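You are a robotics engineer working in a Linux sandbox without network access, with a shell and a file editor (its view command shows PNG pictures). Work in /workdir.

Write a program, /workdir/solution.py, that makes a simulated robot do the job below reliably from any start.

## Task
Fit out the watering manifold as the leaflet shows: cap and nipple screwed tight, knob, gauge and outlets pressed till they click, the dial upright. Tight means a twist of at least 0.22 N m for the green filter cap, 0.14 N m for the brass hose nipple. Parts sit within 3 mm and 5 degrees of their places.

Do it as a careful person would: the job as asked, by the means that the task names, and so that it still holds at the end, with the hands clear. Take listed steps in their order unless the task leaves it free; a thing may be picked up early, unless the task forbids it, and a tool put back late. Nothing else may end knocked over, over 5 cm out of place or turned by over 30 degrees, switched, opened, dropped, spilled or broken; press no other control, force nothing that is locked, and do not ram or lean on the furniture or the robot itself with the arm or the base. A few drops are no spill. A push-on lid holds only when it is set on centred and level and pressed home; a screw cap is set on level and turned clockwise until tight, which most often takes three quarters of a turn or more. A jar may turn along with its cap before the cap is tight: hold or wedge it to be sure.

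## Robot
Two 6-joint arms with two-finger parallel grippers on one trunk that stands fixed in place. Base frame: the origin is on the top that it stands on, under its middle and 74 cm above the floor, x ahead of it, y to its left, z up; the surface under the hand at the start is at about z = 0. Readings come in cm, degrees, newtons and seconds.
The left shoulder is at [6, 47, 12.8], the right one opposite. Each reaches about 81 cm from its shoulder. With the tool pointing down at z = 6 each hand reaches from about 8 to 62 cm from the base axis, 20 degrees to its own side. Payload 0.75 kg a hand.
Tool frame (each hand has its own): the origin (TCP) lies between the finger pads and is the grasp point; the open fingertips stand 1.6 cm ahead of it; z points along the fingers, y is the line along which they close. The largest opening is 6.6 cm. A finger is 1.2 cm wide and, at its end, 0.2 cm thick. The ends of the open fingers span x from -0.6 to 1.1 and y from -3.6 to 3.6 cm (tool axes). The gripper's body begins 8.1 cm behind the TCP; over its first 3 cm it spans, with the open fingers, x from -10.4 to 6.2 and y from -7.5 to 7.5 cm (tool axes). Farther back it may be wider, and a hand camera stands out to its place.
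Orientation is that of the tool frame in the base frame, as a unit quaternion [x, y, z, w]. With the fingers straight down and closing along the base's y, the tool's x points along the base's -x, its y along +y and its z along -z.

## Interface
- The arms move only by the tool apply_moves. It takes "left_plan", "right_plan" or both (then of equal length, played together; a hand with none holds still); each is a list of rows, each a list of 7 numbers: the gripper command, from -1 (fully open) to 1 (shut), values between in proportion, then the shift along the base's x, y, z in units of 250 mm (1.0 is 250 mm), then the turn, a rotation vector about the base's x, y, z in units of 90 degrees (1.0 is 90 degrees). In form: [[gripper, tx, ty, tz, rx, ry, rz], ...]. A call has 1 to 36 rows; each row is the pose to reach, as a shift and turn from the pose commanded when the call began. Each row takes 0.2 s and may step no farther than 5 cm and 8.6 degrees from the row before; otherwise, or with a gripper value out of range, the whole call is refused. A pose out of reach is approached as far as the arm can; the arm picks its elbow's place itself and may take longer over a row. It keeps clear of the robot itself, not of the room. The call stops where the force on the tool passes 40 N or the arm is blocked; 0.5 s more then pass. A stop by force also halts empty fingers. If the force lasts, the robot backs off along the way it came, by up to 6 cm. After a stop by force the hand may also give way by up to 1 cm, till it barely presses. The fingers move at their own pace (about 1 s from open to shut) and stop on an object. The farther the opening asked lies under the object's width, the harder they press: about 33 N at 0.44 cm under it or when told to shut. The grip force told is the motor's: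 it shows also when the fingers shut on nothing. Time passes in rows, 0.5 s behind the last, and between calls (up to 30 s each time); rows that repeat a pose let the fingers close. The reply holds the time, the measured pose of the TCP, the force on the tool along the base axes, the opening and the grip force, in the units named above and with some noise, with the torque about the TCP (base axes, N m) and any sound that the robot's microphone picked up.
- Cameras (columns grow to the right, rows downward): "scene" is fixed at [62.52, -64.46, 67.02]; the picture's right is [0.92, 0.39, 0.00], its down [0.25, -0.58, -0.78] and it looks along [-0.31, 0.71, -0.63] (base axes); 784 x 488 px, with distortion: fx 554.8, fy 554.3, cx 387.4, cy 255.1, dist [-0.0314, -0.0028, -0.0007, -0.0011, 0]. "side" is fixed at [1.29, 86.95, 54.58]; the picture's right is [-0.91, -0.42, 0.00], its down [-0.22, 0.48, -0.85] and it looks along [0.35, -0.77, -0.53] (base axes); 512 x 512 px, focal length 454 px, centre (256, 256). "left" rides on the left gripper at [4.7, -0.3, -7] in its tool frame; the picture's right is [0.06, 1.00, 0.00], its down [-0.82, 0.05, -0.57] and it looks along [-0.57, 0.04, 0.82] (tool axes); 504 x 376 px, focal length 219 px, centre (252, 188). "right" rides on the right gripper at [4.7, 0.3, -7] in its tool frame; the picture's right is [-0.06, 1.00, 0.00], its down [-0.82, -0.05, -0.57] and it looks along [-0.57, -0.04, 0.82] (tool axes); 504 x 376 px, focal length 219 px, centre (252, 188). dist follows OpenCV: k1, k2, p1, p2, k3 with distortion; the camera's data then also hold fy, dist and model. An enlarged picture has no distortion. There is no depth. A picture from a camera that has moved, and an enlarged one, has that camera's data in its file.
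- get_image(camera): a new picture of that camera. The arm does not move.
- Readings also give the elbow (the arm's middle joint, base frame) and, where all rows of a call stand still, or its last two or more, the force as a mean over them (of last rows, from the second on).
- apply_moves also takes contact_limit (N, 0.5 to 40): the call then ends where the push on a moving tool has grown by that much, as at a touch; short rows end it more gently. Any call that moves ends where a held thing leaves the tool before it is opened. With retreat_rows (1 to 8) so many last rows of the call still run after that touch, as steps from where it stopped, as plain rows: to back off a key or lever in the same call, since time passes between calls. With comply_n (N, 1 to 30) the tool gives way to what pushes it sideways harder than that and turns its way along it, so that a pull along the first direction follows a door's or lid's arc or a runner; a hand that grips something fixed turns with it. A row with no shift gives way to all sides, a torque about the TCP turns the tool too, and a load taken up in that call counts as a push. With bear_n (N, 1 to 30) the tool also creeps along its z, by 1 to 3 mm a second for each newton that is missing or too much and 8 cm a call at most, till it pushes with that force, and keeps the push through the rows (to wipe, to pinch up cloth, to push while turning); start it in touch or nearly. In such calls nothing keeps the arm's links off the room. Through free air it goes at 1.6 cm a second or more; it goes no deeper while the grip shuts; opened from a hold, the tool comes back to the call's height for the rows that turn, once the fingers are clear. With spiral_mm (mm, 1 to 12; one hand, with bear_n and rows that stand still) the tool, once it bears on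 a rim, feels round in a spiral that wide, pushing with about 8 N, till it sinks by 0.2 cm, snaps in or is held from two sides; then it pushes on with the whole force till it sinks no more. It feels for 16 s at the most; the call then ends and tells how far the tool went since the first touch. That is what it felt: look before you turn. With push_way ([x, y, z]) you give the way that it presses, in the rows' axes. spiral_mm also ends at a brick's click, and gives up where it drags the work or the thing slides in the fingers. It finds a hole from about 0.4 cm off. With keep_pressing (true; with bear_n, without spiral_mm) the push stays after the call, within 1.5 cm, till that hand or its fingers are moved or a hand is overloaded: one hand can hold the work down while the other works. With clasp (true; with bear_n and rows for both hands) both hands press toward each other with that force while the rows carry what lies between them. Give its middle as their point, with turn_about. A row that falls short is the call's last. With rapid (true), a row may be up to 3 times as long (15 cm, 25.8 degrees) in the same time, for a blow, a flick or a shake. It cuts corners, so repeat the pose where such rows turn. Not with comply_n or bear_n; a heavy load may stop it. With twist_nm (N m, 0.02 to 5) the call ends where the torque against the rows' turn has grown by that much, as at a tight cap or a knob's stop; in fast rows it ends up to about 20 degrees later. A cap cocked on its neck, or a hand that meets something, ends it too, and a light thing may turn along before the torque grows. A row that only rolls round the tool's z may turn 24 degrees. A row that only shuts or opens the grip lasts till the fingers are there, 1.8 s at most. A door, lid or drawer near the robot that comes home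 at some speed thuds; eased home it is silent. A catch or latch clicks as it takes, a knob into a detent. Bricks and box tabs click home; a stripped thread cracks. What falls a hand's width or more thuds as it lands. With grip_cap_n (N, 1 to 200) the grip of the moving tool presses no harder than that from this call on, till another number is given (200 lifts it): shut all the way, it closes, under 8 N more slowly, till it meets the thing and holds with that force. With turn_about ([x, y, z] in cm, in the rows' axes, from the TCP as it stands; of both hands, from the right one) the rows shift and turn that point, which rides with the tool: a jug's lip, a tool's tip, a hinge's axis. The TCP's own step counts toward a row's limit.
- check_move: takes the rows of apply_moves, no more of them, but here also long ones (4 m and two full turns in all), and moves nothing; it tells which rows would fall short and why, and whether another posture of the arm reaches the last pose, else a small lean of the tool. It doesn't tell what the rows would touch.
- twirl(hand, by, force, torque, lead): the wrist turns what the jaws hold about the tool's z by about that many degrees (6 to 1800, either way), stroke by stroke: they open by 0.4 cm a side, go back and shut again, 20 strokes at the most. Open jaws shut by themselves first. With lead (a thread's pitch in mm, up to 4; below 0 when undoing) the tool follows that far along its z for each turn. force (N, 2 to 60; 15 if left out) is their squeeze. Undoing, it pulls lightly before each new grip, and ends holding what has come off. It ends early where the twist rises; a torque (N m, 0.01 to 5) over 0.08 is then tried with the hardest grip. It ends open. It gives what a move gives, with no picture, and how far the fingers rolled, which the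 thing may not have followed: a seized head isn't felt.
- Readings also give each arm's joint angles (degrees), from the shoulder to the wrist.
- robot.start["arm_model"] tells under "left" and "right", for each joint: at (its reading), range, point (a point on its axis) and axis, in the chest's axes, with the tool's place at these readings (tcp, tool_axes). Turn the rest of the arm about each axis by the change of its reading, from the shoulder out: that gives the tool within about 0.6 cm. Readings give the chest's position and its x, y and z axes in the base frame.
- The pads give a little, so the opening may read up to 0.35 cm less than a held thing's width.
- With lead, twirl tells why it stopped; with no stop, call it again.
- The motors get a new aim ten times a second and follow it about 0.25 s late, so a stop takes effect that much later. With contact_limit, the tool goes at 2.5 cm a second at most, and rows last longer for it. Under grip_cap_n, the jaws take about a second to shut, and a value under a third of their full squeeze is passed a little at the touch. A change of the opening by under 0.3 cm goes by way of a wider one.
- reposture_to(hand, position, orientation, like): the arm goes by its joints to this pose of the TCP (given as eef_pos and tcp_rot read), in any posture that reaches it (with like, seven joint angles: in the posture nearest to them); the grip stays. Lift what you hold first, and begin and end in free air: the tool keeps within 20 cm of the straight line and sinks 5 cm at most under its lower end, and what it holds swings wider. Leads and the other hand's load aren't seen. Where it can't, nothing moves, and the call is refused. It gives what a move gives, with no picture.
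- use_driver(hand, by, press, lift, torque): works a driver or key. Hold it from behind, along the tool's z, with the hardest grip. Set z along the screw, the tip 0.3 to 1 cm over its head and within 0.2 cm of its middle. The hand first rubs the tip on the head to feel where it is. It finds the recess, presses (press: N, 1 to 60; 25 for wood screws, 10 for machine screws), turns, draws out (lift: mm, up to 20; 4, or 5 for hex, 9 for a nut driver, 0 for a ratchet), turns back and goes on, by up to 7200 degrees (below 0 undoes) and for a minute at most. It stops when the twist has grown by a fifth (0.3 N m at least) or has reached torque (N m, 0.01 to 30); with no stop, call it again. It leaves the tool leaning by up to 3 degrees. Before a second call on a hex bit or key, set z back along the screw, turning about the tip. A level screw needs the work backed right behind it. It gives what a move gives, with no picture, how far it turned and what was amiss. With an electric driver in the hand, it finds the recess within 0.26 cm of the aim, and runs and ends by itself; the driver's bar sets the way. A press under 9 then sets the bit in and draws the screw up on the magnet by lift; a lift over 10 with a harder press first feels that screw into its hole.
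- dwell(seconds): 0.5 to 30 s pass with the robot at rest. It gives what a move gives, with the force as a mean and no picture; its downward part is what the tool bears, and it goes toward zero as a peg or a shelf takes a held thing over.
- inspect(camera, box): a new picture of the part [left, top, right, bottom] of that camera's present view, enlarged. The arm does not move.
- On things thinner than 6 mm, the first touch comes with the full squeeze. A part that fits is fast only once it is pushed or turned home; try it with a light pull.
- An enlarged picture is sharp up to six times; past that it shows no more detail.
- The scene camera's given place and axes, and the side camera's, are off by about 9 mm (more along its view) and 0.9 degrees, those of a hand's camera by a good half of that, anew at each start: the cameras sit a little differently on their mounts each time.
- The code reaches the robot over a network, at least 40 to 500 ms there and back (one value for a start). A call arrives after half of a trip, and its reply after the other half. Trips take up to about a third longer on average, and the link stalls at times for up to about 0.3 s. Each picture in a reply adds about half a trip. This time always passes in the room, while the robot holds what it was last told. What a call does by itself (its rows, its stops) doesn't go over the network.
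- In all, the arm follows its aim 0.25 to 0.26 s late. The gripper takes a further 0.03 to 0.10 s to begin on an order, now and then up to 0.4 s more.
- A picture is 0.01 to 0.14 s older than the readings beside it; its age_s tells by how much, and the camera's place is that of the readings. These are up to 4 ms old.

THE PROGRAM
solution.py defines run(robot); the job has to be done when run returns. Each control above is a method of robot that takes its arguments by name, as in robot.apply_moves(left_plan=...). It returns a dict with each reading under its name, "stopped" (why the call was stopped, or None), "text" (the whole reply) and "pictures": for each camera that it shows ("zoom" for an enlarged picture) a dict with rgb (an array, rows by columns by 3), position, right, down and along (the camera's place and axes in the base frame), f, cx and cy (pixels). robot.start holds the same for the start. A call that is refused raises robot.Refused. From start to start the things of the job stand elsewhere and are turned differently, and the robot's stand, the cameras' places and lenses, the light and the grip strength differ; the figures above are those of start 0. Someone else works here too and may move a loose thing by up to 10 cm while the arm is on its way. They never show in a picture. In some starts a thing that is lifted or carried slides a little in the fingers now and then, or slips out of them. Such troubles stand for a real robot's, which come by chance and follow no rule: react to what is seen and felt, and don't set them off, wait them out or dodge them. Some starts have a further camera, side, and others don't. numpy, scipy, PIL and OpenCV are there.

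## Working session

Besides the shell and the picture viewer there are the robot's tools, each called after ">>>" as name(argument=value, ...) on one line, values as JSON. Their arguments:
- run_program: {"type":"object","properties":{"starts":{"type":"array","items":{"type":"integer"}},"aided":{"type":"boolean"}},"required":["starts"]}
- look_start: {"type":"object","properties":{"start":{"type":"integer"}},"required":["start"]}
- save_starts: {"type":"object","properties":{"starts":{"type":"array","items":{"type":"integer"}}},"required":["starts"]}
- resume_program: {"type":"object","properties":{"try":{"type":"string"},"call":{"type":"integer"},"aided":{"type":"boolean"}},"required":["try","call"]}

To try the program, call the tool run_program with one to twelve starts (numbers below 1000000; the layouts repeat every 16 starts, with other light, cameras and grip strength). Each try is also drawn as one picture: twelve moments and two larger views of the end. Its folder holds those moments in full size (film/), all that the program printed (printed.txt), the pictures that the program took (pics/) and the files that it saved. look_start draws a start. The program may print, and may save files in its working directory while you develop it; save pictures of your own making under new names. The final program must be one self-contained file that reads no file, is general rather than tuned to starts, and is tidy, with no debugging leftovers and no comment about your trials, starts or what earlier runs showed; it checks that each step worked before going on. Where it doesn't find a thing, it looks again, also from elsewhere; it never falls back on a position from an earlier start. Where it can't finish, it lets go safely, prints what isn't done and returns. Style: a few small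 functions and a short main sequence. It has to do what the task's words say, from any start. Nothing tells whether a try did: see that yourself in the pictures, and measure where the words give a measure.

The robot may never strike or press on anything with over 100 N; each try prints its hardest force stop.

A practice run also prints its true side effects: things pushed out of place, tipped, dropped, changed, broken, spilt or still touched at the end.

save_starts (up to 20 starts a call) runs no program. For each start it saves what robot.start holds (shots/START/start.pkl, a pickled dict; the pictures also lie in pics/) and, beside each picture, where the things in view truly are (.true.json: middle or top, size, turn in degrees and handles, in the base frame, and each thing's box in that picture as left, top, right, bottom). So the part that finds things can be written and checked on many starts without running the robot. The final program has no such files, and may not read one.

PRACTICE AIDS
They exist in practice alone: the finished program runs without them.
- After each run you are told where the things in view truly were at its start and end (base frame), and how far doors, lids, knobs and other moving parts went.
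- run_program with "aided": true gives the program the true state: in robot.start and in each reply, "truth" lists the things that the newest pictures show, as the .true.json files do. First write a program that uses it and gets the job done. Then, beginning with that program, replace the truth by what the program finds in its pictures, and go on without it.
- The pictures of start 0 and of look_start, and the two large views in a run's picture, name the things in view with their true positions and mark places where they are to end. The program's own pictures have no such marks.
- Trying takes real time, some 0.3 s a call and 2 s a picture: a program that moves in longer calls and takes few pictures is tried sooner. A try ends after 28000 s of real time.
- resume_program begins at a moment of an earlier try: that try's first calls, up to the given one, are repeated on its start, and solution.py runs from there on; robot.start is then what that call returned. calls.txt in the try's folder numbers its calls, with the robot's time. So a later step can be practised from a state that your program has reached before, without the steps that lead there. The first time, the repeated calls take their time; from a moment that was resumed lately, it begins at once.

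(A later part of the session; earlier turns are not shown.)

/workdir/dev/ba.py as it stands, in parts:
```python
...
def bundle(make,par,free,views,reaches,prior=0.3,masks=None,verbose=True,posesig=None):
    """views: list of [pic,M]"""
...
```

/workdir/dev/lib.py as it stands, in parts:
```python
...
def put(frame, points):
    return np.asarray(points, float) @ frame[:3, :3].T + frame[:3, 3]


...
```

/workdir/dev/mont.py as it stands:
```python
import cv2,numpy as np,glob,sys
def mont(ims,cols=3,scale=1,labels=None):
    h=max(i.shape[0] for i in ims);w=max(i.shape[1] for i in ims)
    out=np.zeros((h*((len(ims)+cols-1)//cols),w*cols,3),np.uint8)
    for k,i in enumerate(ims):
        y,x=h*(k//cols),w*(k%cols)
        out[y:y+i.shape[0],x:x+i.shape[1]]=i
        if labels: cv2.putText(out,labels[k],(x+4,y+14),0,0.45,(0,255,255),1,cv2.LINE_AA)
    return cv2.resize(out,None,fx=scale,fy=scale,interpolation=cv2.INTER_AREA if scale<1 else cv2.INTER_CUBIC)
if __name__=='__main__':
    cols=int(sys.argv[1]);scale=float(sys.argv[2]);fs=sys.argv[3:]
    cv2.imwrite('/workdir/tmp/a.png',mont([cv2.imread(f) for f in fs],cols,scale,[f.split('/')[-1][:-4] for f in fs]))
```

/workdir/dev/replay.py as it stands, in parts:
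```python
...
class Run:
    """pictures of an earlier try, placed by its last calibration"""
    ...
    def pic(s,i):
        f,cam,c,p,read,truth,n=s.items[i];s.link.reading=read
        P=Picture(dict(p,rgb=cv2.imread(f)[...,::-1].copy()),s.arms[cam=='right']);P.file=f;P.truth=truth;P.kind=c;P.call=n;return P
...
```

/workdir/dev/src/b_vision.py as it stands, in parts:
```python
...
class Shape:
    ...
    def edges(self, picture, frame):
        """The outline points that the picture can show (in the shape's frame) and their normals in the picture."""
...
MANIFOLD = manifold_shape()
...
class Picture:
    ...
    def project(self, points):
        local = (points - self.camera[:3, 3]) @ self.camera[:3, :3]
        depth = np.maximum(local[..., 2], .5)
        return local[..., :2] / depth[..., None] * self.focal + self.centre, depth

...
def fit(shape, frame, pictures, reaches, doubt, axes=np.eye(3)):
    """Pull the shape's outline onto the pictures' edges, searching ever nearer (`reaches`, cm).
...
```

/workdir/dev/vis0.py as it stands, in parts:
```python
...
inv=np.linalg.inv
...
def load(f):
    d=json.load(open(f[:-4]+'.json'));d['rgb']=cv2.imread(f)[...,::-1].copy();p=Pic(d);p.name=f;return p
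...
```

```bash
cd /workdir; cut -c1-620 runs/009_start4/say.txt | sed 's/right_eef_pos.*right_finger_force: [0-9.]*//' ; echo; tail -3 runs/009_start3/say.txt; tail -4 runs/009_start3/calls.txt | cut -c1-200; python3 - <<'E'
import pickle
L=pickle.load(open('runs/009_start3/log.pkl','rb'))
for l in L:
    if l[2].get('stopped'): print(l[0],{k:len(v) for k,v in l[1].items()},l[2]['text'][:900])
E
```

```text
left first 0.53 [33.8   1.68  0.94]
0 0.73 [-0.87  6.34  1.53] [-0.64  1.49 -0.77]
0 0.73 [-1.68  2.72  1.33] [0.54 2.02 0.42]
0 0.69 [-0.52 -0.19 -0.17] [-0.18  0.32 -0.29]
0 0.64 [-0.94  0.44 -0.11] [-0.81  0.58 -0.22]
0 0.73 [-0.71  0.67 -0.24] [-0.64 -0.21  0.07]
fingers True
fingers True
[-0.   -0.   -0.43  5.6   2.04 -6.7  -0.77 -0.59 -0.25] [-0.52  0.05  0.25] 
 [-0.  0. -0. -0. -0. -0. -0. -0. -0.] [-0. -0.  0.] [37.19  5.8   0.74] [6.72 1.74 0.7  1.8  1.47 2.2  0.85 0.34]
right first 0.74 [35.35  4.93  0.22]
4 0.76 [ 2.11  3.29 -0.75] [-0.75 -0.79 -1.29]
0 0.78 [ 2.46  1.56 -0.85] [-0.13 -0.08 -0.19]
7 0.69 [ 2.18 -2.91  0.04] [-0.02 -0.17  0.17]
6 0.75 [-0.32 -0.68  0.18] [-0.02 -0.22 -0.47]
5 0.73 [0.65 0.63 0.  ] [ 0.01 -0.03 -0.01]
fingers True
fingers True
[-2.15  0.85 -0.98  5.34  1.96 -7.85 -0.96 -0.64 -0.38] [-0.52  0.01  0.3 ] 
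 [ 2.09  0.27 -0.61 -3.67  0.29  0.67  0.31 -0.69  0.09] [ 0.8   0.03 -0.38] [35.72  4.37  0.22] [6.39 2.94 2.25 2.06 2.41 2.14 1.37 0.97 1.01 1.01 1.28 0.68 1.21 0.37 0.43 1.08]

== ring left 1.7 [0. 0.] call 66 93.2
measure ring 0.76 [-1.    0.23  0.76]
measure ring 1.0 [-0.19 -0.09  0.19]
settle 7 [0.02 0.03 0.1 ]
grip 4.56 20.7
held 0.42 [-0.19 -0.4  -0.  ] [-0.17 -0.02  0.07] [ 0.18 -0.    1.64] man 0.8 [ 0.04 -0.15  0.06] w 4.56
settle 1 [ 0.04 -0.    0.1 ]
held 0.98 [-0.14 -0.23 -0.  ] [-0.13  0.   -0.12] [ 0.04 -0.    1.52] man 0.73 [ 0.04 -0.17  0.02] w 4.56
settle 7 [ 0.19  0.12 -0.11]
[-0.01 -0.37  1.69] time_s: 122.8 | left_eef_pos: [36.05, 9.97, 8.82] | left_force: [-1.7, 2.3, 17.1] | left_moment: [0.5, 0.29, -0.02] | left_width: 4.57 | left_finger_force: 21.0 | 
measure ring 0.39 [ 0.62  0.62 -0.5 ]
seat [0.7  6.49 5.26]
no plan screen

== cap left 0.2 [0. 0.] call 98 125.1
measure cap 0.71 [-0.69  0.22  0.18]
measure cap 0.73 [-0.   -0.13 -0.05]
settle 5 [-0.06  0.04  0.11]
grip 4.52 20.5
held 0.83 [-0.65  0.76  0.01] [-0.12 -0.02 -0.01] [-0.07  0.01  2.89] man 0.82 [ 0.05 -0.1   0.05] w 4.52
settle 1 [-0.03 -0.    0.2 ]
held 0.81 [ 0.13  0.63 -0.  ] [ 0.02 -0.01 -0.01] [-0.05 -0.    2.88] man 0.77 [ 0.06 -0.14  0.04] w 4.52
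settle 0 [-0.   -0.03  0.18]
[-0.12 -0.03  0.55] time_s: 145.5 | left_eef_pos: [35.88, 10.29, 9.48] | left_force: [-0.2, -0.3, 11.3] | left_mean force: [1.06, -1.26, 6.41] | left_moment: [0.24, 0.1, -0.06] | left_width: 4.51 | left_finger_force: 21.1 | 
[-0.33  0.01  1.1 ] time_s: 197.1 | left_eef_pos: [35.94, 10.06, 10.03] | left_force: [-1.3, 1.2, -0.3] | left_mean force: [-0.88, 1.05, -0.41] | left_moment: [-0.1, -0.15, 0.03] | left_width: 6.58 | left_finger_force: 0.1 |  | fingers rolled: 400.0 | strokes: 4
[-0.25  0.03  1.36] time_s: 235.8 | left_eef_pos: [35.91, 10.13, 10.28] | left_force: [0.5, 0.0, 0.1] | left_mean force: [0.64, -0.11, 1.3] | left_moment: [0.04, -0.03, -0.01] | left_width: 6.58 | left_finger_force: 0.0 |  | fingers rolled: 400.0 | strokes: 4
[-1.12  0.77  2.93] time_s: 300.3 | left_eef_pos: [35.35, 9.1, 11.86] | left_force: [-1.6, 1.3, 0.2] | left_mean force: [-1.08, 1.8, 0.05] | left_moment: [-0.09, -0.06, 0.01] | left_width: 0.01 | left_finger_force: 16.8 |  | fingers rolled: 290.0 | strokes: 4 | stopped: the grip shut on nothing
measure cap 0.33 [-0.74  0.77 -0.16]
seat [-1.01  5.76  8.3 ]

== nipple left 6.4 [15.  0.] call 127 303.4
measure nipple 0.69 [-0.45  0.45  0.18]
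measure nipple 0.58 [-0.02  0.   -0.03]
settle 7 [-0.29  0.34 -7.65]
grip 0.0 16.5
held 0.24 [ 0.12  0.42 -0.01] [ 0.01  0.04 -0.05] [0.44 0.56 9.46] man 0.23 [-0.03  0.03  0.03] w 0.0
settle 7 [ 0.2  -0.04  0.08]
held 0.41 [-0.19 -0.06  0.01] [-0.01  0.02  0.04] [0.43 0.58 9.5 ] man 0.28 [-0.02  0.   -0.04] w 0.0
settle 7 [ 0.07 -0.12  0.07]
[ 0.04 -0.06 -0.2 ] time_s: 336.2 | left_eef_pos: [35.54, 20.66, 14.27] | left_force: [0.7, -0.4, 4.3] | left_mean force: [-0.13, -0.05, 2.82] | left_moment: [0.18, 0.11, -0.05] | left_width: 0.0 | left_finger_force: 16.8 | 
[ 0.01 -0.05 -0.31] time_s: 338.3 | left_eef_pos: [35.51, 20.68, 14.16] | left_force: [0.8, -0.2, 3.4] | left_mean force: [0.22, -0.43, 2.94] | left_moment: [0.14, 0.08, -0.01] | left_width: 0.0 | left_finger_force: 16.4 |  | fingers rolled: 0.0 | strokes: 0 | stopped: the jaws are shut, and hold nothing
measure nipple 0.55 [-0.05  0.15  0.02]
seat [-0.1  17.26  4.24]
no plan knob

== gauge left 2.3 [345.  20.] call 167 341.2
measure gauge 0.67 [-0.76  0.02 -0.22]
measure gauge 0.72 [-0.   -0.01  0.01]
settle 5 [ 0.06 -0.02  0.08]
grip 3.87 20.7
held 0.68 [-0.28 -0.31  0.1 ] [-0.08  0.02 -0.04] [1.22 0.   3.62] man 0.49 [ 0.03 -0.13 -0.03] w 3.87
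settle 2 [0.   0.03 0.11]
held 0.87 [ 0.94  0.38 -0.33] [-0.04 -0.03  0.04] [ 1.18 -0.03  3.66] man 0.33 [-0.04 -0.04  0.05] w 3.87
settle 7 [0.05 0.06 0.05]
8 [ 0.04  0.03 -0.21] time_s: 371.6 | left_eef_pos: [35.99, 4.48, 7.88] | left_force: [-0.5, 1.4, -0.1] | left_mean force: [2.57, -4.71, 5.17] | left_moment: [0.01, -0.03, 0.0] | left_width: 3.91 | left_finger_force: 21.0 |  | the left tool went since the first touch: [0.02, 0.04, -0.09] | heard: snap | stopped in row 8 (left hand): it sank and bears again, or is held from two sides; the commanded pose is now the measured o
14 [ 0.04  0.03 -0.68] time_s: 388.8 | left_eef_pos: [35.95, 4.5, 7.4] | left_force: [-9.9, 12.0, 4.3] | left_mean force: [-1.38, 0.5, 10.15] | left_moment: [-0.28, -0.32, -0.03] | left_width: 3.9 | left_finger_force: 19.6 |  | the left tool went since the first touch: [0.01, 0.01, -0.47]
22 [ 0.32  0.55 -4.88] time_s: 401.6 | left_eef_pos: [35.8, 4.83, 3.14] | left_force: [7.1, -12.9, 5.5] | left_mean force: [-5.0, 3.74, 12.38] | left_moment: [0.27, 0.25, 0.09] | left_width: 2.92 | left_finger_force: 19.6 |  | the left tool went since the first touch: [-0.11, 0.37, -4.2] | stopped in row 5 (left hand): it sank and bears again, or is held from two sides; the commanded pose is now the measured one
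30 [ 0.46  0.08 -5.37] time_s: 414.8 | left_eef_pos: [35.96, 4.84, 2.66] | left_force: [-4.9, 8.5, -4.0] | left_mean force: [1.93, -2.78, 10.33] | left_moment: [-0.22, 0.16, 0.04] | left_width: 2.88 | left_finger_force: 18.3 |  | the left tool went since the first touch: [0.22, 0.0, -0.46] | stopped in row 5 (left hand): it sank and bears again, or is held from two sides; the commanded pose is now the measured one
measure gauge 0.22 [ 0.82 -1.29 -0.43]
seat [ 1.03 -0.57 -1.37]

== plug right 0.1 [ 0. 10.] call 201 417.3
measure plug 0.93 [0.05 0.36 0.07]
measure plug 0.97 [ 0.02 -0.01 -0.08]
settle 1 [ 0.02 -0.06 -0.03]
grip 1.45 21.0
held 0.86 [ 0.11 -0.5  -0.02] [-0.08  0.06  0.04] [ 0.66 -0.    3.18] man 0.88 [-0.03  0.01 -0.04] w 1.45
settle 7 [ 0.05 -0.05  0.12]
held 0.98 [ 0.04 -0.72 -0.01] [-0.01 -0.   -0.02] [ 0.65 -0.01  3.16] man 0.87 [-0.02  0.   -0.  ] w 1.45
settle 7 [-0.18 -0.08 -0.72]
8 [-0.04 -0.14 -0.18] time_s: 455.3 | left_eef_pos: [30.64, 48.68, 27.82] | left_force: [1.4, 0.2, 1.9] | left_mean force: [1.59, 0.19, 0.48] | left_moment: [0.0, 0.08, -0.02] | left_width: 4.78 | left_finger_force: 0.1 |  | the right tool went since the first touch: [-0.22, -0.38, -1.15] | heard: snap | stopped in row 8 (right hand): it sank and bears again, or is held from two sides; the commanded pose is now the measured one
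14 [-0.01 -0.21 -0.22] time_s: 463.8 | left_eef_pos: [30.64, 48.68, 27.82] | left_force: [0.8, 0.8, 1.3] | left_mean force: [1.48, 0.26, 0.78] | left_moment: [-0.02, 0.06, 0.01] | left_width: 4.78 | left_finger_force: 0.0 |  | the right tool went since the first touch: [-0.07, -0.07, -0.02] | heard: pop | stopped in row 5 (right hand): it sank and bears again, or is held from two sides; the commanded pose is now the measured on
22 [-0.01 -0.24 -0.14] time_s: 472.7 | left_eef_pos: [30.65, 48.69, 27.84] | left_force: [0.1, -0.6, 0.2] | left_mean force: [0.98, 0.14, 0.41] | left_moment: [-0.03, 0.05, 0.03] | left_width: 4.78 | left_finger_force: 0.1 |  | the right tool went since the first touch: [-0.11, -0.15, 0.05] | stopped in row 5 (right hand): it sank and bears again, or is held from two sides; the commanded pose is now the measured one
30 [-0.01 -0.28 -0.1 ] time_s: 489.9 | left_eef_pos: [30.64, 48.69, 27.85] | left_force: [1.1, -0.2, 0.3] | left_mean force: [0.6, 0.03, 0.24] | left_moment: [0.02, 0.01, 0.04] | left_width: 4.78 | left_finger_force: 0.0 |  | the right tool went since the first touch: [-0.02, -0.13, 0.01]
measure plug 0.59 [0.42 0.46 0.36]
seat [ 3.67 -8.    3.78]

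== dripper right 0.2 [ 0. 10.] call 237 492.2
measure dripper 0.9 [-0.63  0.13  0.07]
measure dripper 0.88 [ 0.04 -0.01 -0.08]
settle 7 [0.15 0.22 0.29]
grip 1.8 20.7
held 0.92 [-0.8  -0.36  0.13] [ 0.01 -0.21 -0.1 ] [0.54 0.04 2.7 ] man 0.75 [-0.03 -0.01 -0.01] w 1.8
settle 2 [-0.03  0.03  0.08]
held 0.92 [-0.26 -0.27  0.04] [-0.    0.01 -0.01] [0.53 0.05 2.69] man 0.8 [-0.08 -0.03  0.01] w 1.8
settle 1 [-0.01 -0.05  0.09]
8 [0.17 0.04 0.15] time_s: 517.2 | left_eef_pos: [30.63, 48.69, 27.87] | left_force: [0.3, -1.0, -0.4] | left_mean force: [0.22, 0.08, 0.14] | left_moment: [0.0, 0.01, -0.02] | left_width: 4.78 | left_finger_force: 0.1 |  | the right tool went since the first touch: [-0.01, -0.04, -0.72] | stopped in row 8 (right hand): it sank and bears again, or is held from two sides; the commanded pose is now the measured one
14 [0.04 0.04 0.12] time_s: 534.5 | left_eef_pos: [30.63, 48.69, 27.87] | left_force: [0.8, -0.8, -0.8] | left_mean force: [0.15, 0.06, 0.03] | left_moment: [-0.02, -0.01, 0.0] | left_width: 4.78 | left_finger_force: 0.0 |  | the right tool went since the first touch: [-0.19, -0.13, -0.02]
22 [0.08 0.02 0.13] time_s: 551.3 | left_eef_pos: [30.63, 48.69, 27.88] | left_force: [-0.4, -0.3, -0.4] | left_mean force: [0.11, 0.0, -0.02] | left_moment: [-0.04, 0.02, -0.01] | left_width: 4.78 | left_finger_force: 0.1 |  | the right tool went since the first touch: [0.09, 0.04, -0.01]
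30 [-0.02  0.05  0.07] time_s: 568.1 | left_eef_pos: [30.63, 48.69, 27.88] | left_force: [0.7, -1.0, 0.0] | left_mean force: [0.11, -0.04, -0.02] | left_moment: [0.0, -0.01, 0.01] | left_width: 4.78 | left_finger_force: 0.1 |  | the right tool went since the first touch: [-0.13, -0.08, -0.02]
measure dripper 0.44 [0.92 0.2  0.45]
seat [-2.19 -4.38  3.64]

== mister right 0.1 [ 0. 10.] call 267 570.4
measure mister 0.81 [-0.2   0.44  0.32]
measure mister 0.76 [-0.09  0.01  0.12]
settle 1 [-0.02 -0.05  0.03]
grip 1.49 21.2
held 0.74 [-0.45 -0.62  0.08] [-0.05  0.11  0.04] [1.31 0.04 6.51] man 0.87 [0.05 0.04 0.05] w 1.49
settle 4 [-0.03  0.04 -0.12]
held 0.77 [-0.06 -0.59  0.01] [-0.09  0.01  0.05] [1.22 0.05 6.56] man 0.89 [0.04 0.   0.05] w 1.49
settle 1 [-0.01 -0.01 -0.04]
8 [-0.01 -0.13  0.03] time_s: 596.3 | left_eef_pos: [30.63, 48.69, 27.88] | left_force: [0.1, -0.2, 0.3] | left_mean force: [-0.01, -0.02, 0.01] | left_moment: [-0.02, 0.02, 0.03] | left_width: 4.78 | left_finger_force: 0.1 |  | the right tool went since the first touch: [-0.35, -0.22, -1.21] | heard: snap | stopped in row 8 (right hand): it sank and bears again, or is held from two sides; the commanded pose is now the measur
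14 [-0.1   0.02 -0.06] time_s: 613.7 | left_eef_pos: [30.63, 48.69, 27.88] | left_force: [0.4, -0.2, -0.4] | left_mean force: [-0.03, 0.01, 0.05] | left_moment: [-0.01, 0.0, 0.0] | left_width: 4.78 | left_finger_force: 0.1 |  | the right tool went since the first touch: [-0.06, -0.04, -0.12]
22 [-0.27  0.37 -1.46] time_s: 633.4 | left_eef_pos: [30.63, 48.69, 27.88] | left_force: [0.6, 0.5, 0.9] | left_mean force: [-0.01, 0.02, 0.0] | left_moment: [0.0, 0.03, -0.01] | left_width: 4.78 | left_finger_force: 0.0 |  | the right tool went since the first touch: [0.39, 0.02, -1.36]
30 [-0.31  0.51 -2.9 ] time_s: 644.9 | left_eef_pos: [30.62, 48.7, 27.88] | left_force: [-0.1, 0.4, -0.2] | left_mean force: [0.07, 0.12, -0.03] | left_moment: [0.0, 0.01, 0.0] | left_width: 4.78 | left_finger_force: 0.0 |  | the right tool went since the first touch: [0.14, -0.02, -1.45] | stopped in row 5 (right hand): it sank and bears again, or is held from two sides; the commanded pose is now the measured one
measure mister 0.3 [-1.06  0.19  0.43]
seat [  2.62 -16.8    1.81]

no plan screen

== cap left 0.2 [0. 0.] call 98 155.3
95 153.7 s apply_moves
96 155.3 s apply_moves
97 155.7 s inspect
98 158.2 s apply_moves
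apply_moves {'left_plan': 3} time_s: 155.3
left_eef_pos: [31.25, 4.35, 8.56]
left_tcp_rot: [0.072, 0.997, 0.004, -0.012]
left_force: [3.4, -6.9, 6.3]
left_moment: [0.33, 0.12, -0.02]
left_width: 1.86
left_finger_force: 0.1
left_joint angles: [59.0, 31.5, 0.0, 71.5, 0.9, 78.2, 50.5]
left_elbow: [16.74, 29.42, 35.43]
right_eef_pos: [28.16, -43.44, 28.38]
right_tcp_rot: [-0.029, 0.999, 0.011, 0.015]
right_force: [2.6, -0.7, 2.5]
right_moment: [-0.04, 0.09, 0.02]
right_width: 6.59
right_finger_force: 0.1
right_joint angles: [8.1, -25.6, 0.0, 104.3, 1.0, 99.5, 5.0]
right_elbow: [-1.63, -48.28, 42.37]
left joints allow a turn about the tool's z of: [220.0, -120.0]
chest position: [-0.01, -0.0, 12.8]
chest axes: [[1.0, 0.0, 0.0001], [0.0, 1.0, 0.0], [-0.0001, 0.0, 1.0]]
stops so far: 1, the hardest at 49 N
stopped in row 3 (left hand): the force on the tool passed its limit at 49 N (the readings are from after the stop); t
apply_moves {'left_plan': 8} time_s: 158.2
left_eef_pos: [31.15, 4.42, 8.66]
left_tcp_rot: [0.07, 0.997, -0.017, 0.01]
left_force: [-3.1, 6.3, -5.3]
left_moment: [-0.35, -0.18, -0.06]
left_width: 1.82
left_finger_force: 0.0
left_joint angles: [59.4, 28.8, 0.0, 75.8, 0.1, 73.2, 51.3]
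left_elbow: [16.24, 30.15, 36.29]
right_eef_pos: [28.15, -43.44, 28.36]
right_tcp_rot: [-0.029, 0.999, 0.011, 0.015]
right_force: [1.6, -0.3, 1.7]
right_moment: [-0.03, 0.07, 0.01]
right_width: 6.59
right_finger_force: 0.0
right_joint angles: [8.1, -25.7, 0.0, 104.3, 1.0, 99.5, 5.0]
right_elbow: [-1.63, -48.28, 42.37]
left joints allow a turn about the tool's z of: [220.0, -120.0]
chest position: [-0.01, -0.0, 12.8]
chest axes: [[1.0, 0.0001, 0.0], [-0.0001, 1.0, 0.0], [0.0, 0.0, 1.0]]
stops so far: 2, the hardest at 49 N
stopped in row 3 (left hand): the force on the tool passed its limit at 42 N (the readings are from after the stop); 
```

```bash
cd /workdir; grep -v "^ *\[" runs/009_start3/say.txt | cut -c1-150 | head -40; python3 - <<'E'
import pickle,numpy as np
np.set_printoptions(precision=2,suppress=True,linewidth=200)
L=pickle.load(open('runs/009_start4/log.pkl','rb'))
def dump(a,b,h):
    p0=None
    for i in range(a,b):
        n,k,r,_=L[i]
        if h+'_eef_pos' not in r: continue
        p=np.array(r[h+'_eef_pos'])
        if h+'_plan' in k and p0 is not None:
            row=np.array(k[h+'_plan'][-1]);print(i,len(k[h+'_plan']),'cmd',row[1:4]*25,row[4:]*90,'got',p-p0,r[h+'_force'])
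        p0=p
dump(208,230,'right');dump(238,252,'right')
print(L[131][2]['text'][-400:]);print([l[2]['text'][-300:] for l in L[132:137]])
E
ls runs/009_start4/pics | grep png | tr '\n' ' ' | cut -c600-
```

```text
left first 0.76 [30.22 -1.68 -0.67]
0 0.42 [-1.7  -0.08 -0.09] [-0.1  -1.06 -0.03]
0 0.45 [-1.78  0.75  0.62] [ 0.35 -0.57  0.96]
0 0.48 [-0.91 -0.59  0.41] [ 0.97 -1.02  0.65]
0 0.77 [-3.52 -0.52  0.55] [ 0.81 -0.67  0.84]
1 0.78 [-3.66 -1.94 -0.73] [ 1.53 -0.95  0.66]
fingers False
fingers False
right first 0.64 [31.11 -0.45  0.81]
0 0.6 [-1.15 -0.42 -0.25] [0.05 0.55 0.9 ]
0 0.63 [-1.09 -1.68  0.03] [0.6  0.31 0.54]
0 0.66 [ 0.49 -0.02 -0.14] [ 0.53  0.41 -0.44]
0 0.65 [ 0.87  0.11 -0.13] [-0.07  0.03  0.04]
0 0.63 [-0.59  0.34 -0.13] [-0.12  0.06 -0.07]
fingers True
fingers True

== ring left 1.7 [0. 0.] call 66 112.0
measure ring 0.71 [-1.25  0.39  0.16]
measure ring 0.9 [-0.51  0.35  0.32]
settle 1 [-0.04 -0.03  0.03]
grip 0.01 23.6
held 0.33 [-0.09  0.03 -0.  ] [-0.01 -0.04  0.02] [ 0.39 -0.07  1.66] man 0.23 [ 0.06  0.06 -0.02] w 0.01
settle 7 [ 0.01 -0.06  0.03]
held 0.32 [0.01 0.02 0.  ] [ 0.03  0.02 -0.07] [ 0.42 -0.05  1.59] man 0.24 [ 0.   -0.01 -0.07] w 0.01
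settle 7 [ 0.13 -0.31  0.84]
measure ring 0.45 [ 0.24  0.18 -0.46]
seat [0.01 7.21 5.5 ]
no plan screen

== cap left 0.2 [0. 0.] call 98 155.3
209 2 cmd [-0.    0.13  3.98] [0.29 0.04 0.4 ] got [-0.55 -0.09  2.92] [0.6, -0.2, -5.2]
210 13 cmd [-1.2  35.36  4.1 ] [-0.48  1.17 -0.44] got [-0.85 35.56  4.85] [0.8, 1.7, 3.2]
213 2 cmd [-0.43 -0.26 -1.6 ] [ 0.06  1.67 -0.51] got [-0.31 -0.33 -1.61] [0.3, 2.3, 3.4]
214 1 cmd [-0.15  0.08 -0.2 ] [ 0.  0. -0.] got [-0.06  0.   -0.25] [1.5, 2.2, 3.0]
215 1 cmd [-0.07  0.12  0.  ] [0. 0. 0.] got [ 0.   -0.02 -0.05] [-2.8, -3.2, 2.1]
216 1 cmd [-0.14  0.17  0.09] [0. 0. 0.] got [-0.15  0.09 -0.1 ] [-5.2, -6.7, -0.2]
217 1 cmd [0.07 0.   0.36] [0. 0. 0.] got [-0.03 -0.03  0.23] [-6.2, -9.2, -1.7]
218 1 cmd [0.21 0.08 0.  ] [ 0. -0.  0.] got [0.12 0.15 0.06] [-7.4, -10.3, -2.0]
219 1 cmd [-0.01 -0.1  -0.  ] [0. 0. 0.] got [ 0.03  0.03 -0.04] [-2.9, -2.8, 0.4]
220 1 cmd [-0.06 -0.25 -0.  ] [0. 0. 0.] got [-0.08 -0.08 -0.16] [3.9, 5.2, 2.1]
223 1 cmd [ 0.09 -0.08  0.13] [0.45 0.55 0.28] got [ 0.1  -0.12 -0.04] [3.2, 4.4, 0.1]
224 1 cmd [-0.01  0.06  0.33] [ 0.  0. -0.] got [-0.08 -0.1  -0.02] [-2.1, -2.4, -3.2]
225 1 cmd [0.05 0.3  0.36] [ 0.64 -0.27 -0.15] got [0.07 0.17 0.53] [-2.7, -4.0, -1.9]
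226 1 cmd [ 0.01 -0.01 -0.29] [ 0. -0.  0.] got [0.09 0.22 0.  ] [4.0, 4.6, 2.4]
227 2 cmd [-0.08 -0.41 -0.47] [-0.  0.  0.] got [-0.22 -0.31 -0.99] [7.3, 10.9, 2.3]
228 2 cmd [0.12 0.05 0.61] [-0. -0. -0.] got [ 0.06 -0.2   0.23] [-2.5, -2.7, -3.2]
229 1 cmd [0.08 0.43 0.4 ] [ 0. -0.  0.] got [0.25 0.34 1.16] [-5.3, -8.1, -2.4]
241 6 cmd [-0.09  0.06 -4.99] [-0.99  0.44 -0.53] got [-0.23 -0.04 -4.81] [-0.6, -0.4, 3.3]
242 1 cmd [ 0.14  0.11 -0.38] [ 0. -0.  0.] got [ 0.02  0.08 -0.53] [-0.9, -1.9, 2.1]
243 1 cmd [0.23 0.02 0.14] [ 0. -0.  0.] got [-0.01 -0.01 -0.12] [-3.4, -7.9, 0.0]
244 1 cmd [0.25 0.07 0.43] [ 0. -0.  0.] got [ 0.23 -0.01  0.27] [-3.1, -8.5, -0.1]
245 1 cmd [-0.09  0.09  0.  ] [ 0.57 -0.37  0.29] got [0.04 0.16 0.01] [1.3, 2.7, 0.7]
246 1 cmd [-0.23 -0.1   0.  ] [ 0. -0. -0.] got [ 0.   -0.11 -0.2 ] [2.6, 6.4, 0.2]
247 1 cmd [-0.24 -0.01  0.18] [ 0. -0. -0.] got [-0.22 -0.03 -0.09] [3.5, 7.3, -1.1]
248 1 cmd [0.08 0.03 0.44] [ 0. -0. -0.] got [-0.07 -0.18  0.  ] [2.0, 4.2, -3.4]
249 1 cmd [0. 0. 0.] [0. 0. 0.] got [-0.02  0.01  0.03] [2.8, 6.5, 0.3]
250 2 cmd [-0.04  0.05  3.98] [0.06 0.13 0.36] got [-0.04  0.02  3.66] [0.4, 1.3, -5.0]
251 4 cmd [9.1  1.45 3.39] [ 1.42 -0.28  7.14] got [9.05 1.79 4.59] [-5.7, -10.1, -1.9]
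tcp_rot: [0.005, 1.0, 0.031, -0.002]
right_force: [-0.4, -0.7, 0.4]
right_moment: [-0.02, 0.0, 0.0]
right_width: 6.61
right_finger_force: 0.0
right_joint angles: [6.2, -25.9, 0.0, 104.6, 3.6, 101.2, 7.4]
right_elbow: [-1.62, -47.62, 42.32]
left joints allow a turn about the tool's z of: [80.0, 0.0]
chest position: [0.01, -0.01, 12.81]
chest axes: [[1.0, 0.0, 0.0], [0.0, 1.0, 0.0], [0.0, 0.0, 1.0]]
["right_width: 6.61\nright_finger_force: 0.0\nright_joint angles: [6.2, -25.9, 0.0, 104.6, 3.6, 101.2, 7.4]\nright_elbow: [-1.62, -47.62, 42.32]\nleft joints allow a turn about the tool's z of: [80.0, 0.0]\nchest position: [0.01, -0.01, 12.81]\nchest axes: [[1.0, 0.0, 0.0], [0.0, 1.0, 0.0], [0.0, 0.0, 1.0]]", "right_width: 6.61\nright_finger_force: 0.1\nright_joint angles: [6.2, -25.9, 0.0, 104.6, 3.6, 101.2, 7.4]\nright_elbow: [-1.62, -47.62, 42.32]\nleft joints allow a turn about the tool's z of: [80.0, 0.0]\nchest position: [0.01, -0.01, 12.81]\nchest axes: [[1.0, 0.0, 0.0], [0.0, 1.0, 0.0], [0.0, 0.0, 1.0]]", "right_width: 6.61\nright_finger_force: 0.1\nright_joint angles: [6.2, -25.9, 0.0, 104.6, 3.6, 101.2, 7.4]\nright_elbow: [-1.62, -47.62, 42.32]\nleft joints allow a turn about the tool's z of: [80.0, 0.0]\nchest position: [0.01, -0.01, 12.81]\nchest axes: [[1.0, 0.0, 0.0], [0.0, 1.0, 0.0], [0.0, 0.0, 1.0]]", "right_width: 6.61\nright_finger_force: 0.0\nright_joint angles: [6.2, -25.9, 0.0, 104.6, 3.6, 101.2, 7.4]\nright_elbow: [-1.62, -47.62, 42.32]\nleft joints allow a turn about the tool's z of: [80.0, 0.0]\nchest position: [0.01, -0.01, 12.81]\nchest axes: [[1.0, 0.0, 0.0], [0.0, 1.0, 0.0], [0.0, 0.0, 1.0]]", "right_width: 6.61\nright_finger_force: 0.0\nright_joint angles: [6.2, -25.9, 0.0, 104.6, 3.6, 101.2, 7.4]\nright_elbow: [-1.62, -47.62, 42.32]\nleft joints allow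 a turn about the tool's z of: [80.0, 0.0]\nchest position: [0.01, -0.01, 12.81]\nchest axes: [[1.0, 0.0, 0.0], [0.0, 1.0, 0.0], [0.0, 0.0, 1.0]]"]
 136_zoom.png 137_zoom.png 141_zoom.png 144_zoom.png 147_zoom.png 150_zoom.png 152_zoom.png 154_zoom.png 167_zoom.png 168_zoom.png 177_zoom.png 178_zoom.png 189_zoom.png 192_zoom.png 194_zoom.png 196_zoom.png 207_zoom.png 208_zoom.png 212_zoom.png 213_zoom.png 229_zoom.png 233_zoom.png 235_zoom.png 241_zoom.png 242_zoom.png 251_zoom.png 252_zoom.png 268_zoom.png 270_zoom.png 272_zoom.png 285_zoom.png 286_zoom.png 290_zoom.png 291_zoom.png 301_zoom.png 303_zoom.png 305_zoom.png 311_zoom.png 312_zoom.png 318_zoom.png 319_zoom.png 329_zoom.png 
```

```bash
cd /workdir; ls runs/009_start4/pics | grep png | tr '\n' ' ' | cut -c380-700; python3 dev/mont.py 4 .8 runs/009_start4/pics/{089,091,100,101,104,105,116,122,124,133,136,137,141,144,147,150}_zoom.png 2>&1 | tail -1
```

```text
oom.png 069_right.png 071_right.png 074_right.png 076_right.png 079_right.png 081_zoom.png 084_zoom.png 098_zoom.png 099_zoom.png 102_zoom.png 103_zoom.png 116_zoom.png 118_zoom.png 120_zoom.png 132_zoom.png 133_zoom.png 136_zoom.png 137_zoom.png 141_zoom.png 144_zoom.png 147_zoom.png 150_zoom.png 152_zoom.png 154_zoom.
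AttributeError: 'NoneType' object has no attribute 'shape'
```

```bash
cd /workdir; python3 dev/mont.py 4 .8 runs/009_start4/pics/{098,103,116,132,137,141,144,147,150,207,208,229,251,252,285,311}_zoom.png
```

```text
(no output)
```

View /workdir/tmp/a.png

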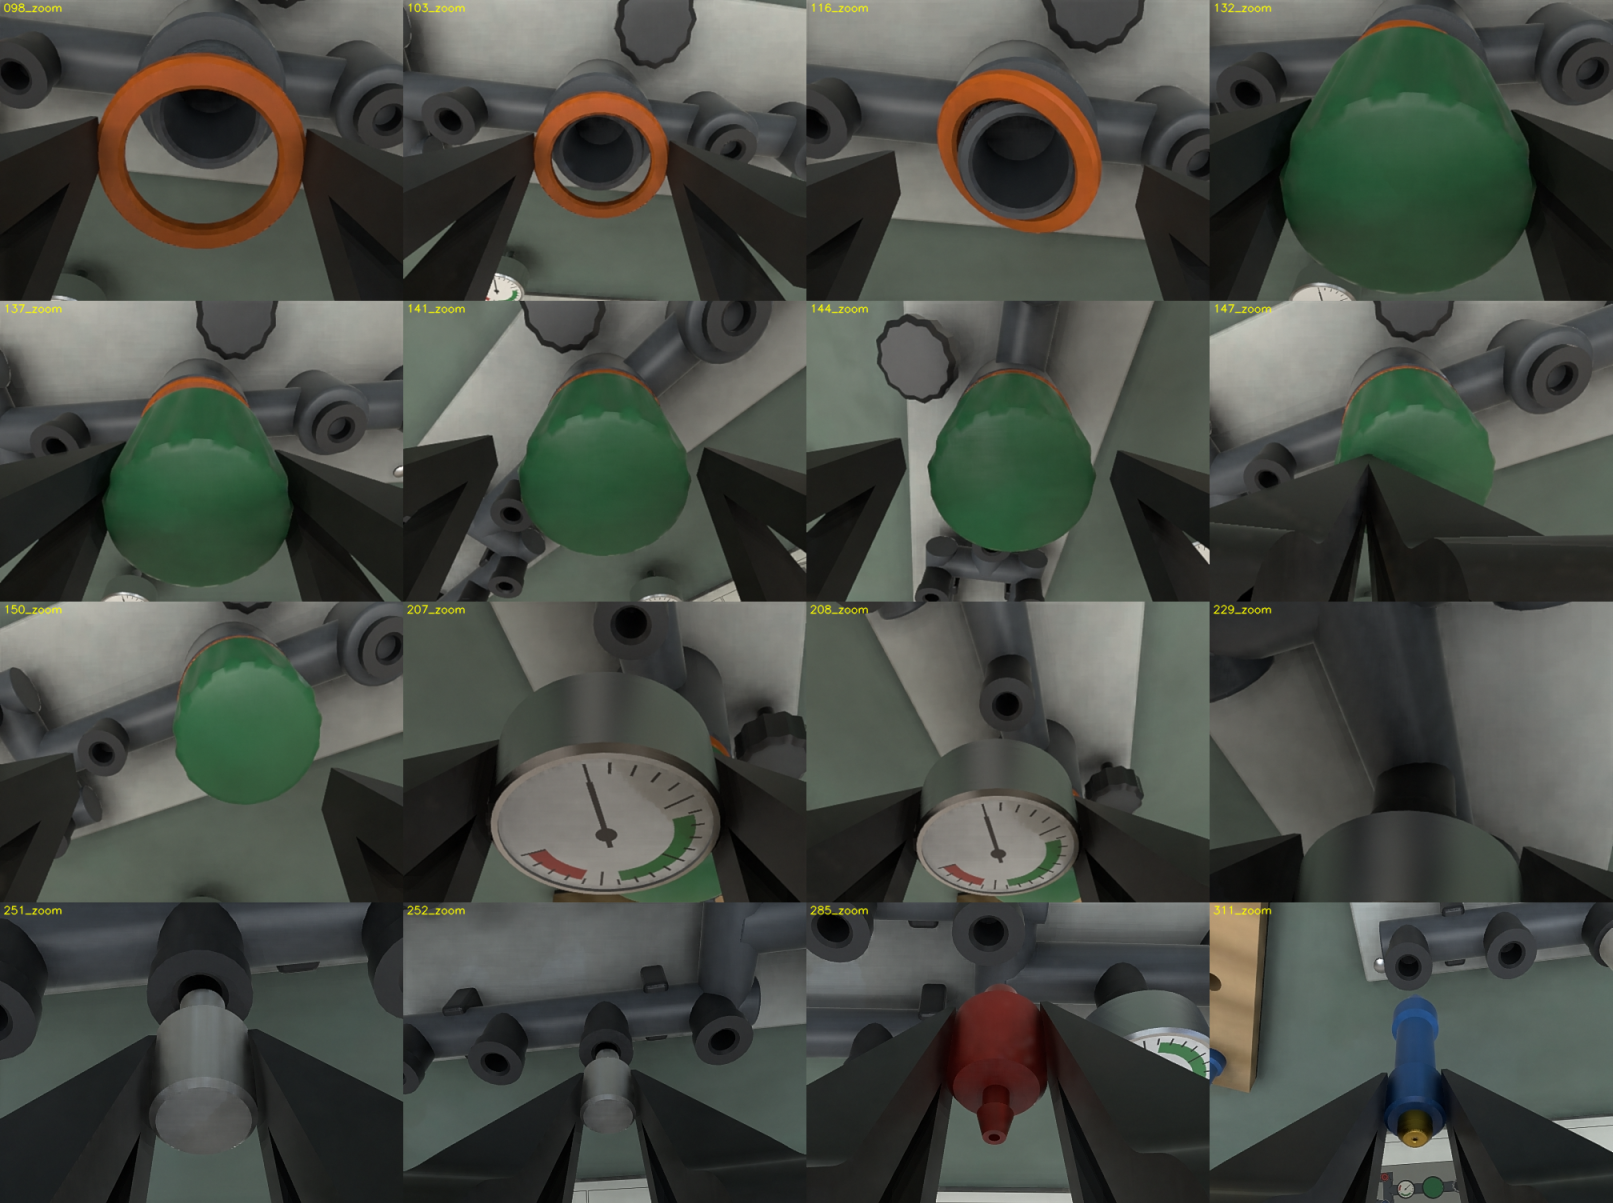

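```bash
cd /workdir/dev; python3 - <<'E'
import pickle,numpy as np
for st in (3,4):
  L=pickle.load(open(f'../runs/009_start{st}/log.pkl','rb'))
  for i,(n,k,r,_) in enumerate(L):
    if 'heard' in r['text']: print(st,i,n,r.get('heard'),[l for l in r['text'].split('\n') if 'heard' in l])
print([ (k,v) for k,v in L[123][2].items() if k not in('text','truth')][-8:])
for i,(n,k,r,_) in enumerate(L):
    for t in r.get('truth') or []:
        if t['foot_top_z'][0]>3 and n=='inspect' and i in (97,126,200,236,266,291,124,122): print(i,t['name'],t['centre'],t['foot_top_z'],t['yaw'],t['tilt'],[k for k in t if k not in('name','centre','foot_top_z','yaw','tilt','box','size')])
E
cat > t8.py <<'E'
from replay import *
R=Run('009_start4')
P=[R.pic(i) for i in range(len(R.items))]
out=[]
for run in ('009_start4','008_start0','008_start5','008_start10','008_start15'):
  R=Run(run)
  for i in range(len(R.items)):
    p=R.pic(i);W=R.cal.manifold
    if len(MANIFOLD.edges(p,W)[0])<(250 if p.kind=='zoom' else 900): continue
    if p.project(put(W,[0,0,3]))[1]>26 and p.kind!='zoom': continue
    W,s,H=fit(MANIFOLD,W,[p],(.5,.4,.3,.2,.1,.05),(.02,)*3+(.5,)*3)
    if s>.66: out.append((p.file,inv(p.camera)@W,p.covered.astype(bool)))
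print(len(out),sum('zoom' in o[0] for o in out));pickle.dump(out,open('../tmp/mv.pkl','wb'))
E
python3 t8.py; cat > t9.py <<'E'
from man import *
from ba import *
par=dict(px=5.45,py0=-19.4,py1=19.4,yn=17.15,yk=12.15,yf=6.36,yg=.36,yo=-4.24,pitch=4.2,row=3.0,zp=2.6,rp=1.06,rp2=.97,rs=1.,zs=5.35,rh=.405,rc=.54,dc=.11,rr=.7,zr=4.7,rf=2.39,zf=5.05,rfn=1.6,zfn=6.89,rfb=1.28,rk=1.46,zk=4.53,zks=5.35,rn=1.46,zn=4.6,rnn=.85,znn=5.8,rnb=.58,ye0=-18,ye1=-2.44,yc=-3.65,rp3=1.)
D=pickle.load(open('../tmp/mv.pkl','rb'));views=[[load(f),M] for f,M,m in D]
free=[k for k in par if k not in('pitch','yf','zr','row')]
p2,tot=bundle(manifold,par,free,views,[3,3,2,2,2,1.5,1.5,1.2,1.2],masks=[d[2] for d in D],verbose=False)
print({k:(par[k],round(float(v),2)) for k,v in p2.items()},tot.mean())
E
OMP_NUM_THREADS=1 python3 t9.py
```

```text
4 194 apply_moves snap ['heard: snap']
4 230 apply_moves snap ['heard: snap']
4 231 apply_moves pop ['heard: pop']
4 286 apply_moves snap ['heard: snap']
[('stopped', None), ('1.86 times; it has an f, cx and cy of its own', '')]
97 orange seal ring [36.6, 10.3, 6.5] [4.8, 8.2] 6.0 27 []
126 orange seal ring [36.5, 10.4, 5.5] [5.2, 5.7] 3.0 0 []
126 green filter cap [36.5, 10.4, 7.7] [5.7, 9.7] 96.0 0 []
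200 orange seal ring [36.5, 10.4, 5.5] [5.2, 5.7] 3.0 0 []
200 green filter cap [36.5, 10.4, 7.7] [5.7, 9.7] 96.0 0 []
200 pressure gauge [36.5, 4.4, 6.2] [4.2, 8.1] 45.0 0 []
236 orange seal ring [36.5, 10.4, 5.5] [5.2, 5.7] 3.0 0 []
236 green filter cap [36.5, 10.4, 7.7] [5.7, 9.7] 96.0 0 []
236 pressure gauge [36.5, 4.4, 6.2] [4.2, 8.1] 45.0 0 []
236 white blanking plug [39.5, -4.4, 5.8] [4.3, 7.3] 133.0 0 []
266 orange seal ring [36.5, 10.4, 5.5] [5.2, 5.7] 3.0 0 []
266 green filter cap [36.5, 10.4, 7.7] [5.7, 9.7] 96.0 0 []
266 pressure gauge [36.5, 4.4, 6.2] [4.2, 8.1] 45.0 0 []
266 white blanking plug [39.5, -4.4, 5.8] [4.3, 7.3] 133.0 0 []
266 red dripper [33.5, -0.4, 6.6] [4.4, 8.8] 47.0 7 []
71 34
{'px': (5.45, 5.45), 'py0': (-19.4, -19.46), 'py1': (19.4, 19.39), 'yn': (17.15, 17.15), 'yk': (12.15, 12.15), 'yf': (6.36, 6.36), 'yg': (0.36, 0.36), 'yo': (-4.24, -4.25), 'pitch': (4.2, 4.2), 'row': (3.0, 3.0), 'zp': (2.6, 2.63), 'rp': (1.06, 1.06), 'rp2': (0.97, 0.96), 'rs': (1.0, 0.99), 'zs': (5.35, 5.39), 'rh': (0.405, 0.41), 'rc': (0.54, 0.53), 'dc': (0.11, 0.12), 'rr': (0.7, 0.72), 'zr': (4.7, 4.7), 'rf': (2.39, 2.38), 'zf': (5.05, 5.05), 'rfn': (1.6, 1.61), 'zfn': (6.89, 6.93), 'rfb': (1.28, 1.29), 'rk': (1.46, 1.45), 'zk': (4.53, 4.59), 'zks': (5.35, 5.4), 'rn': (1.46, 1.46), 'zn': (4.6, 4.6), 'rnn': (0.85, 0.85), 'znn': (5.8, 5.79), 'rnb': (0.58, 0.58), 'ye0': (-18, -18.02), 'ye1': (-2.44, -2.45), 'yc': (-3.65, -3.65), 'rp3': (1.0, 1.01)} 0.6393968636219773
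```

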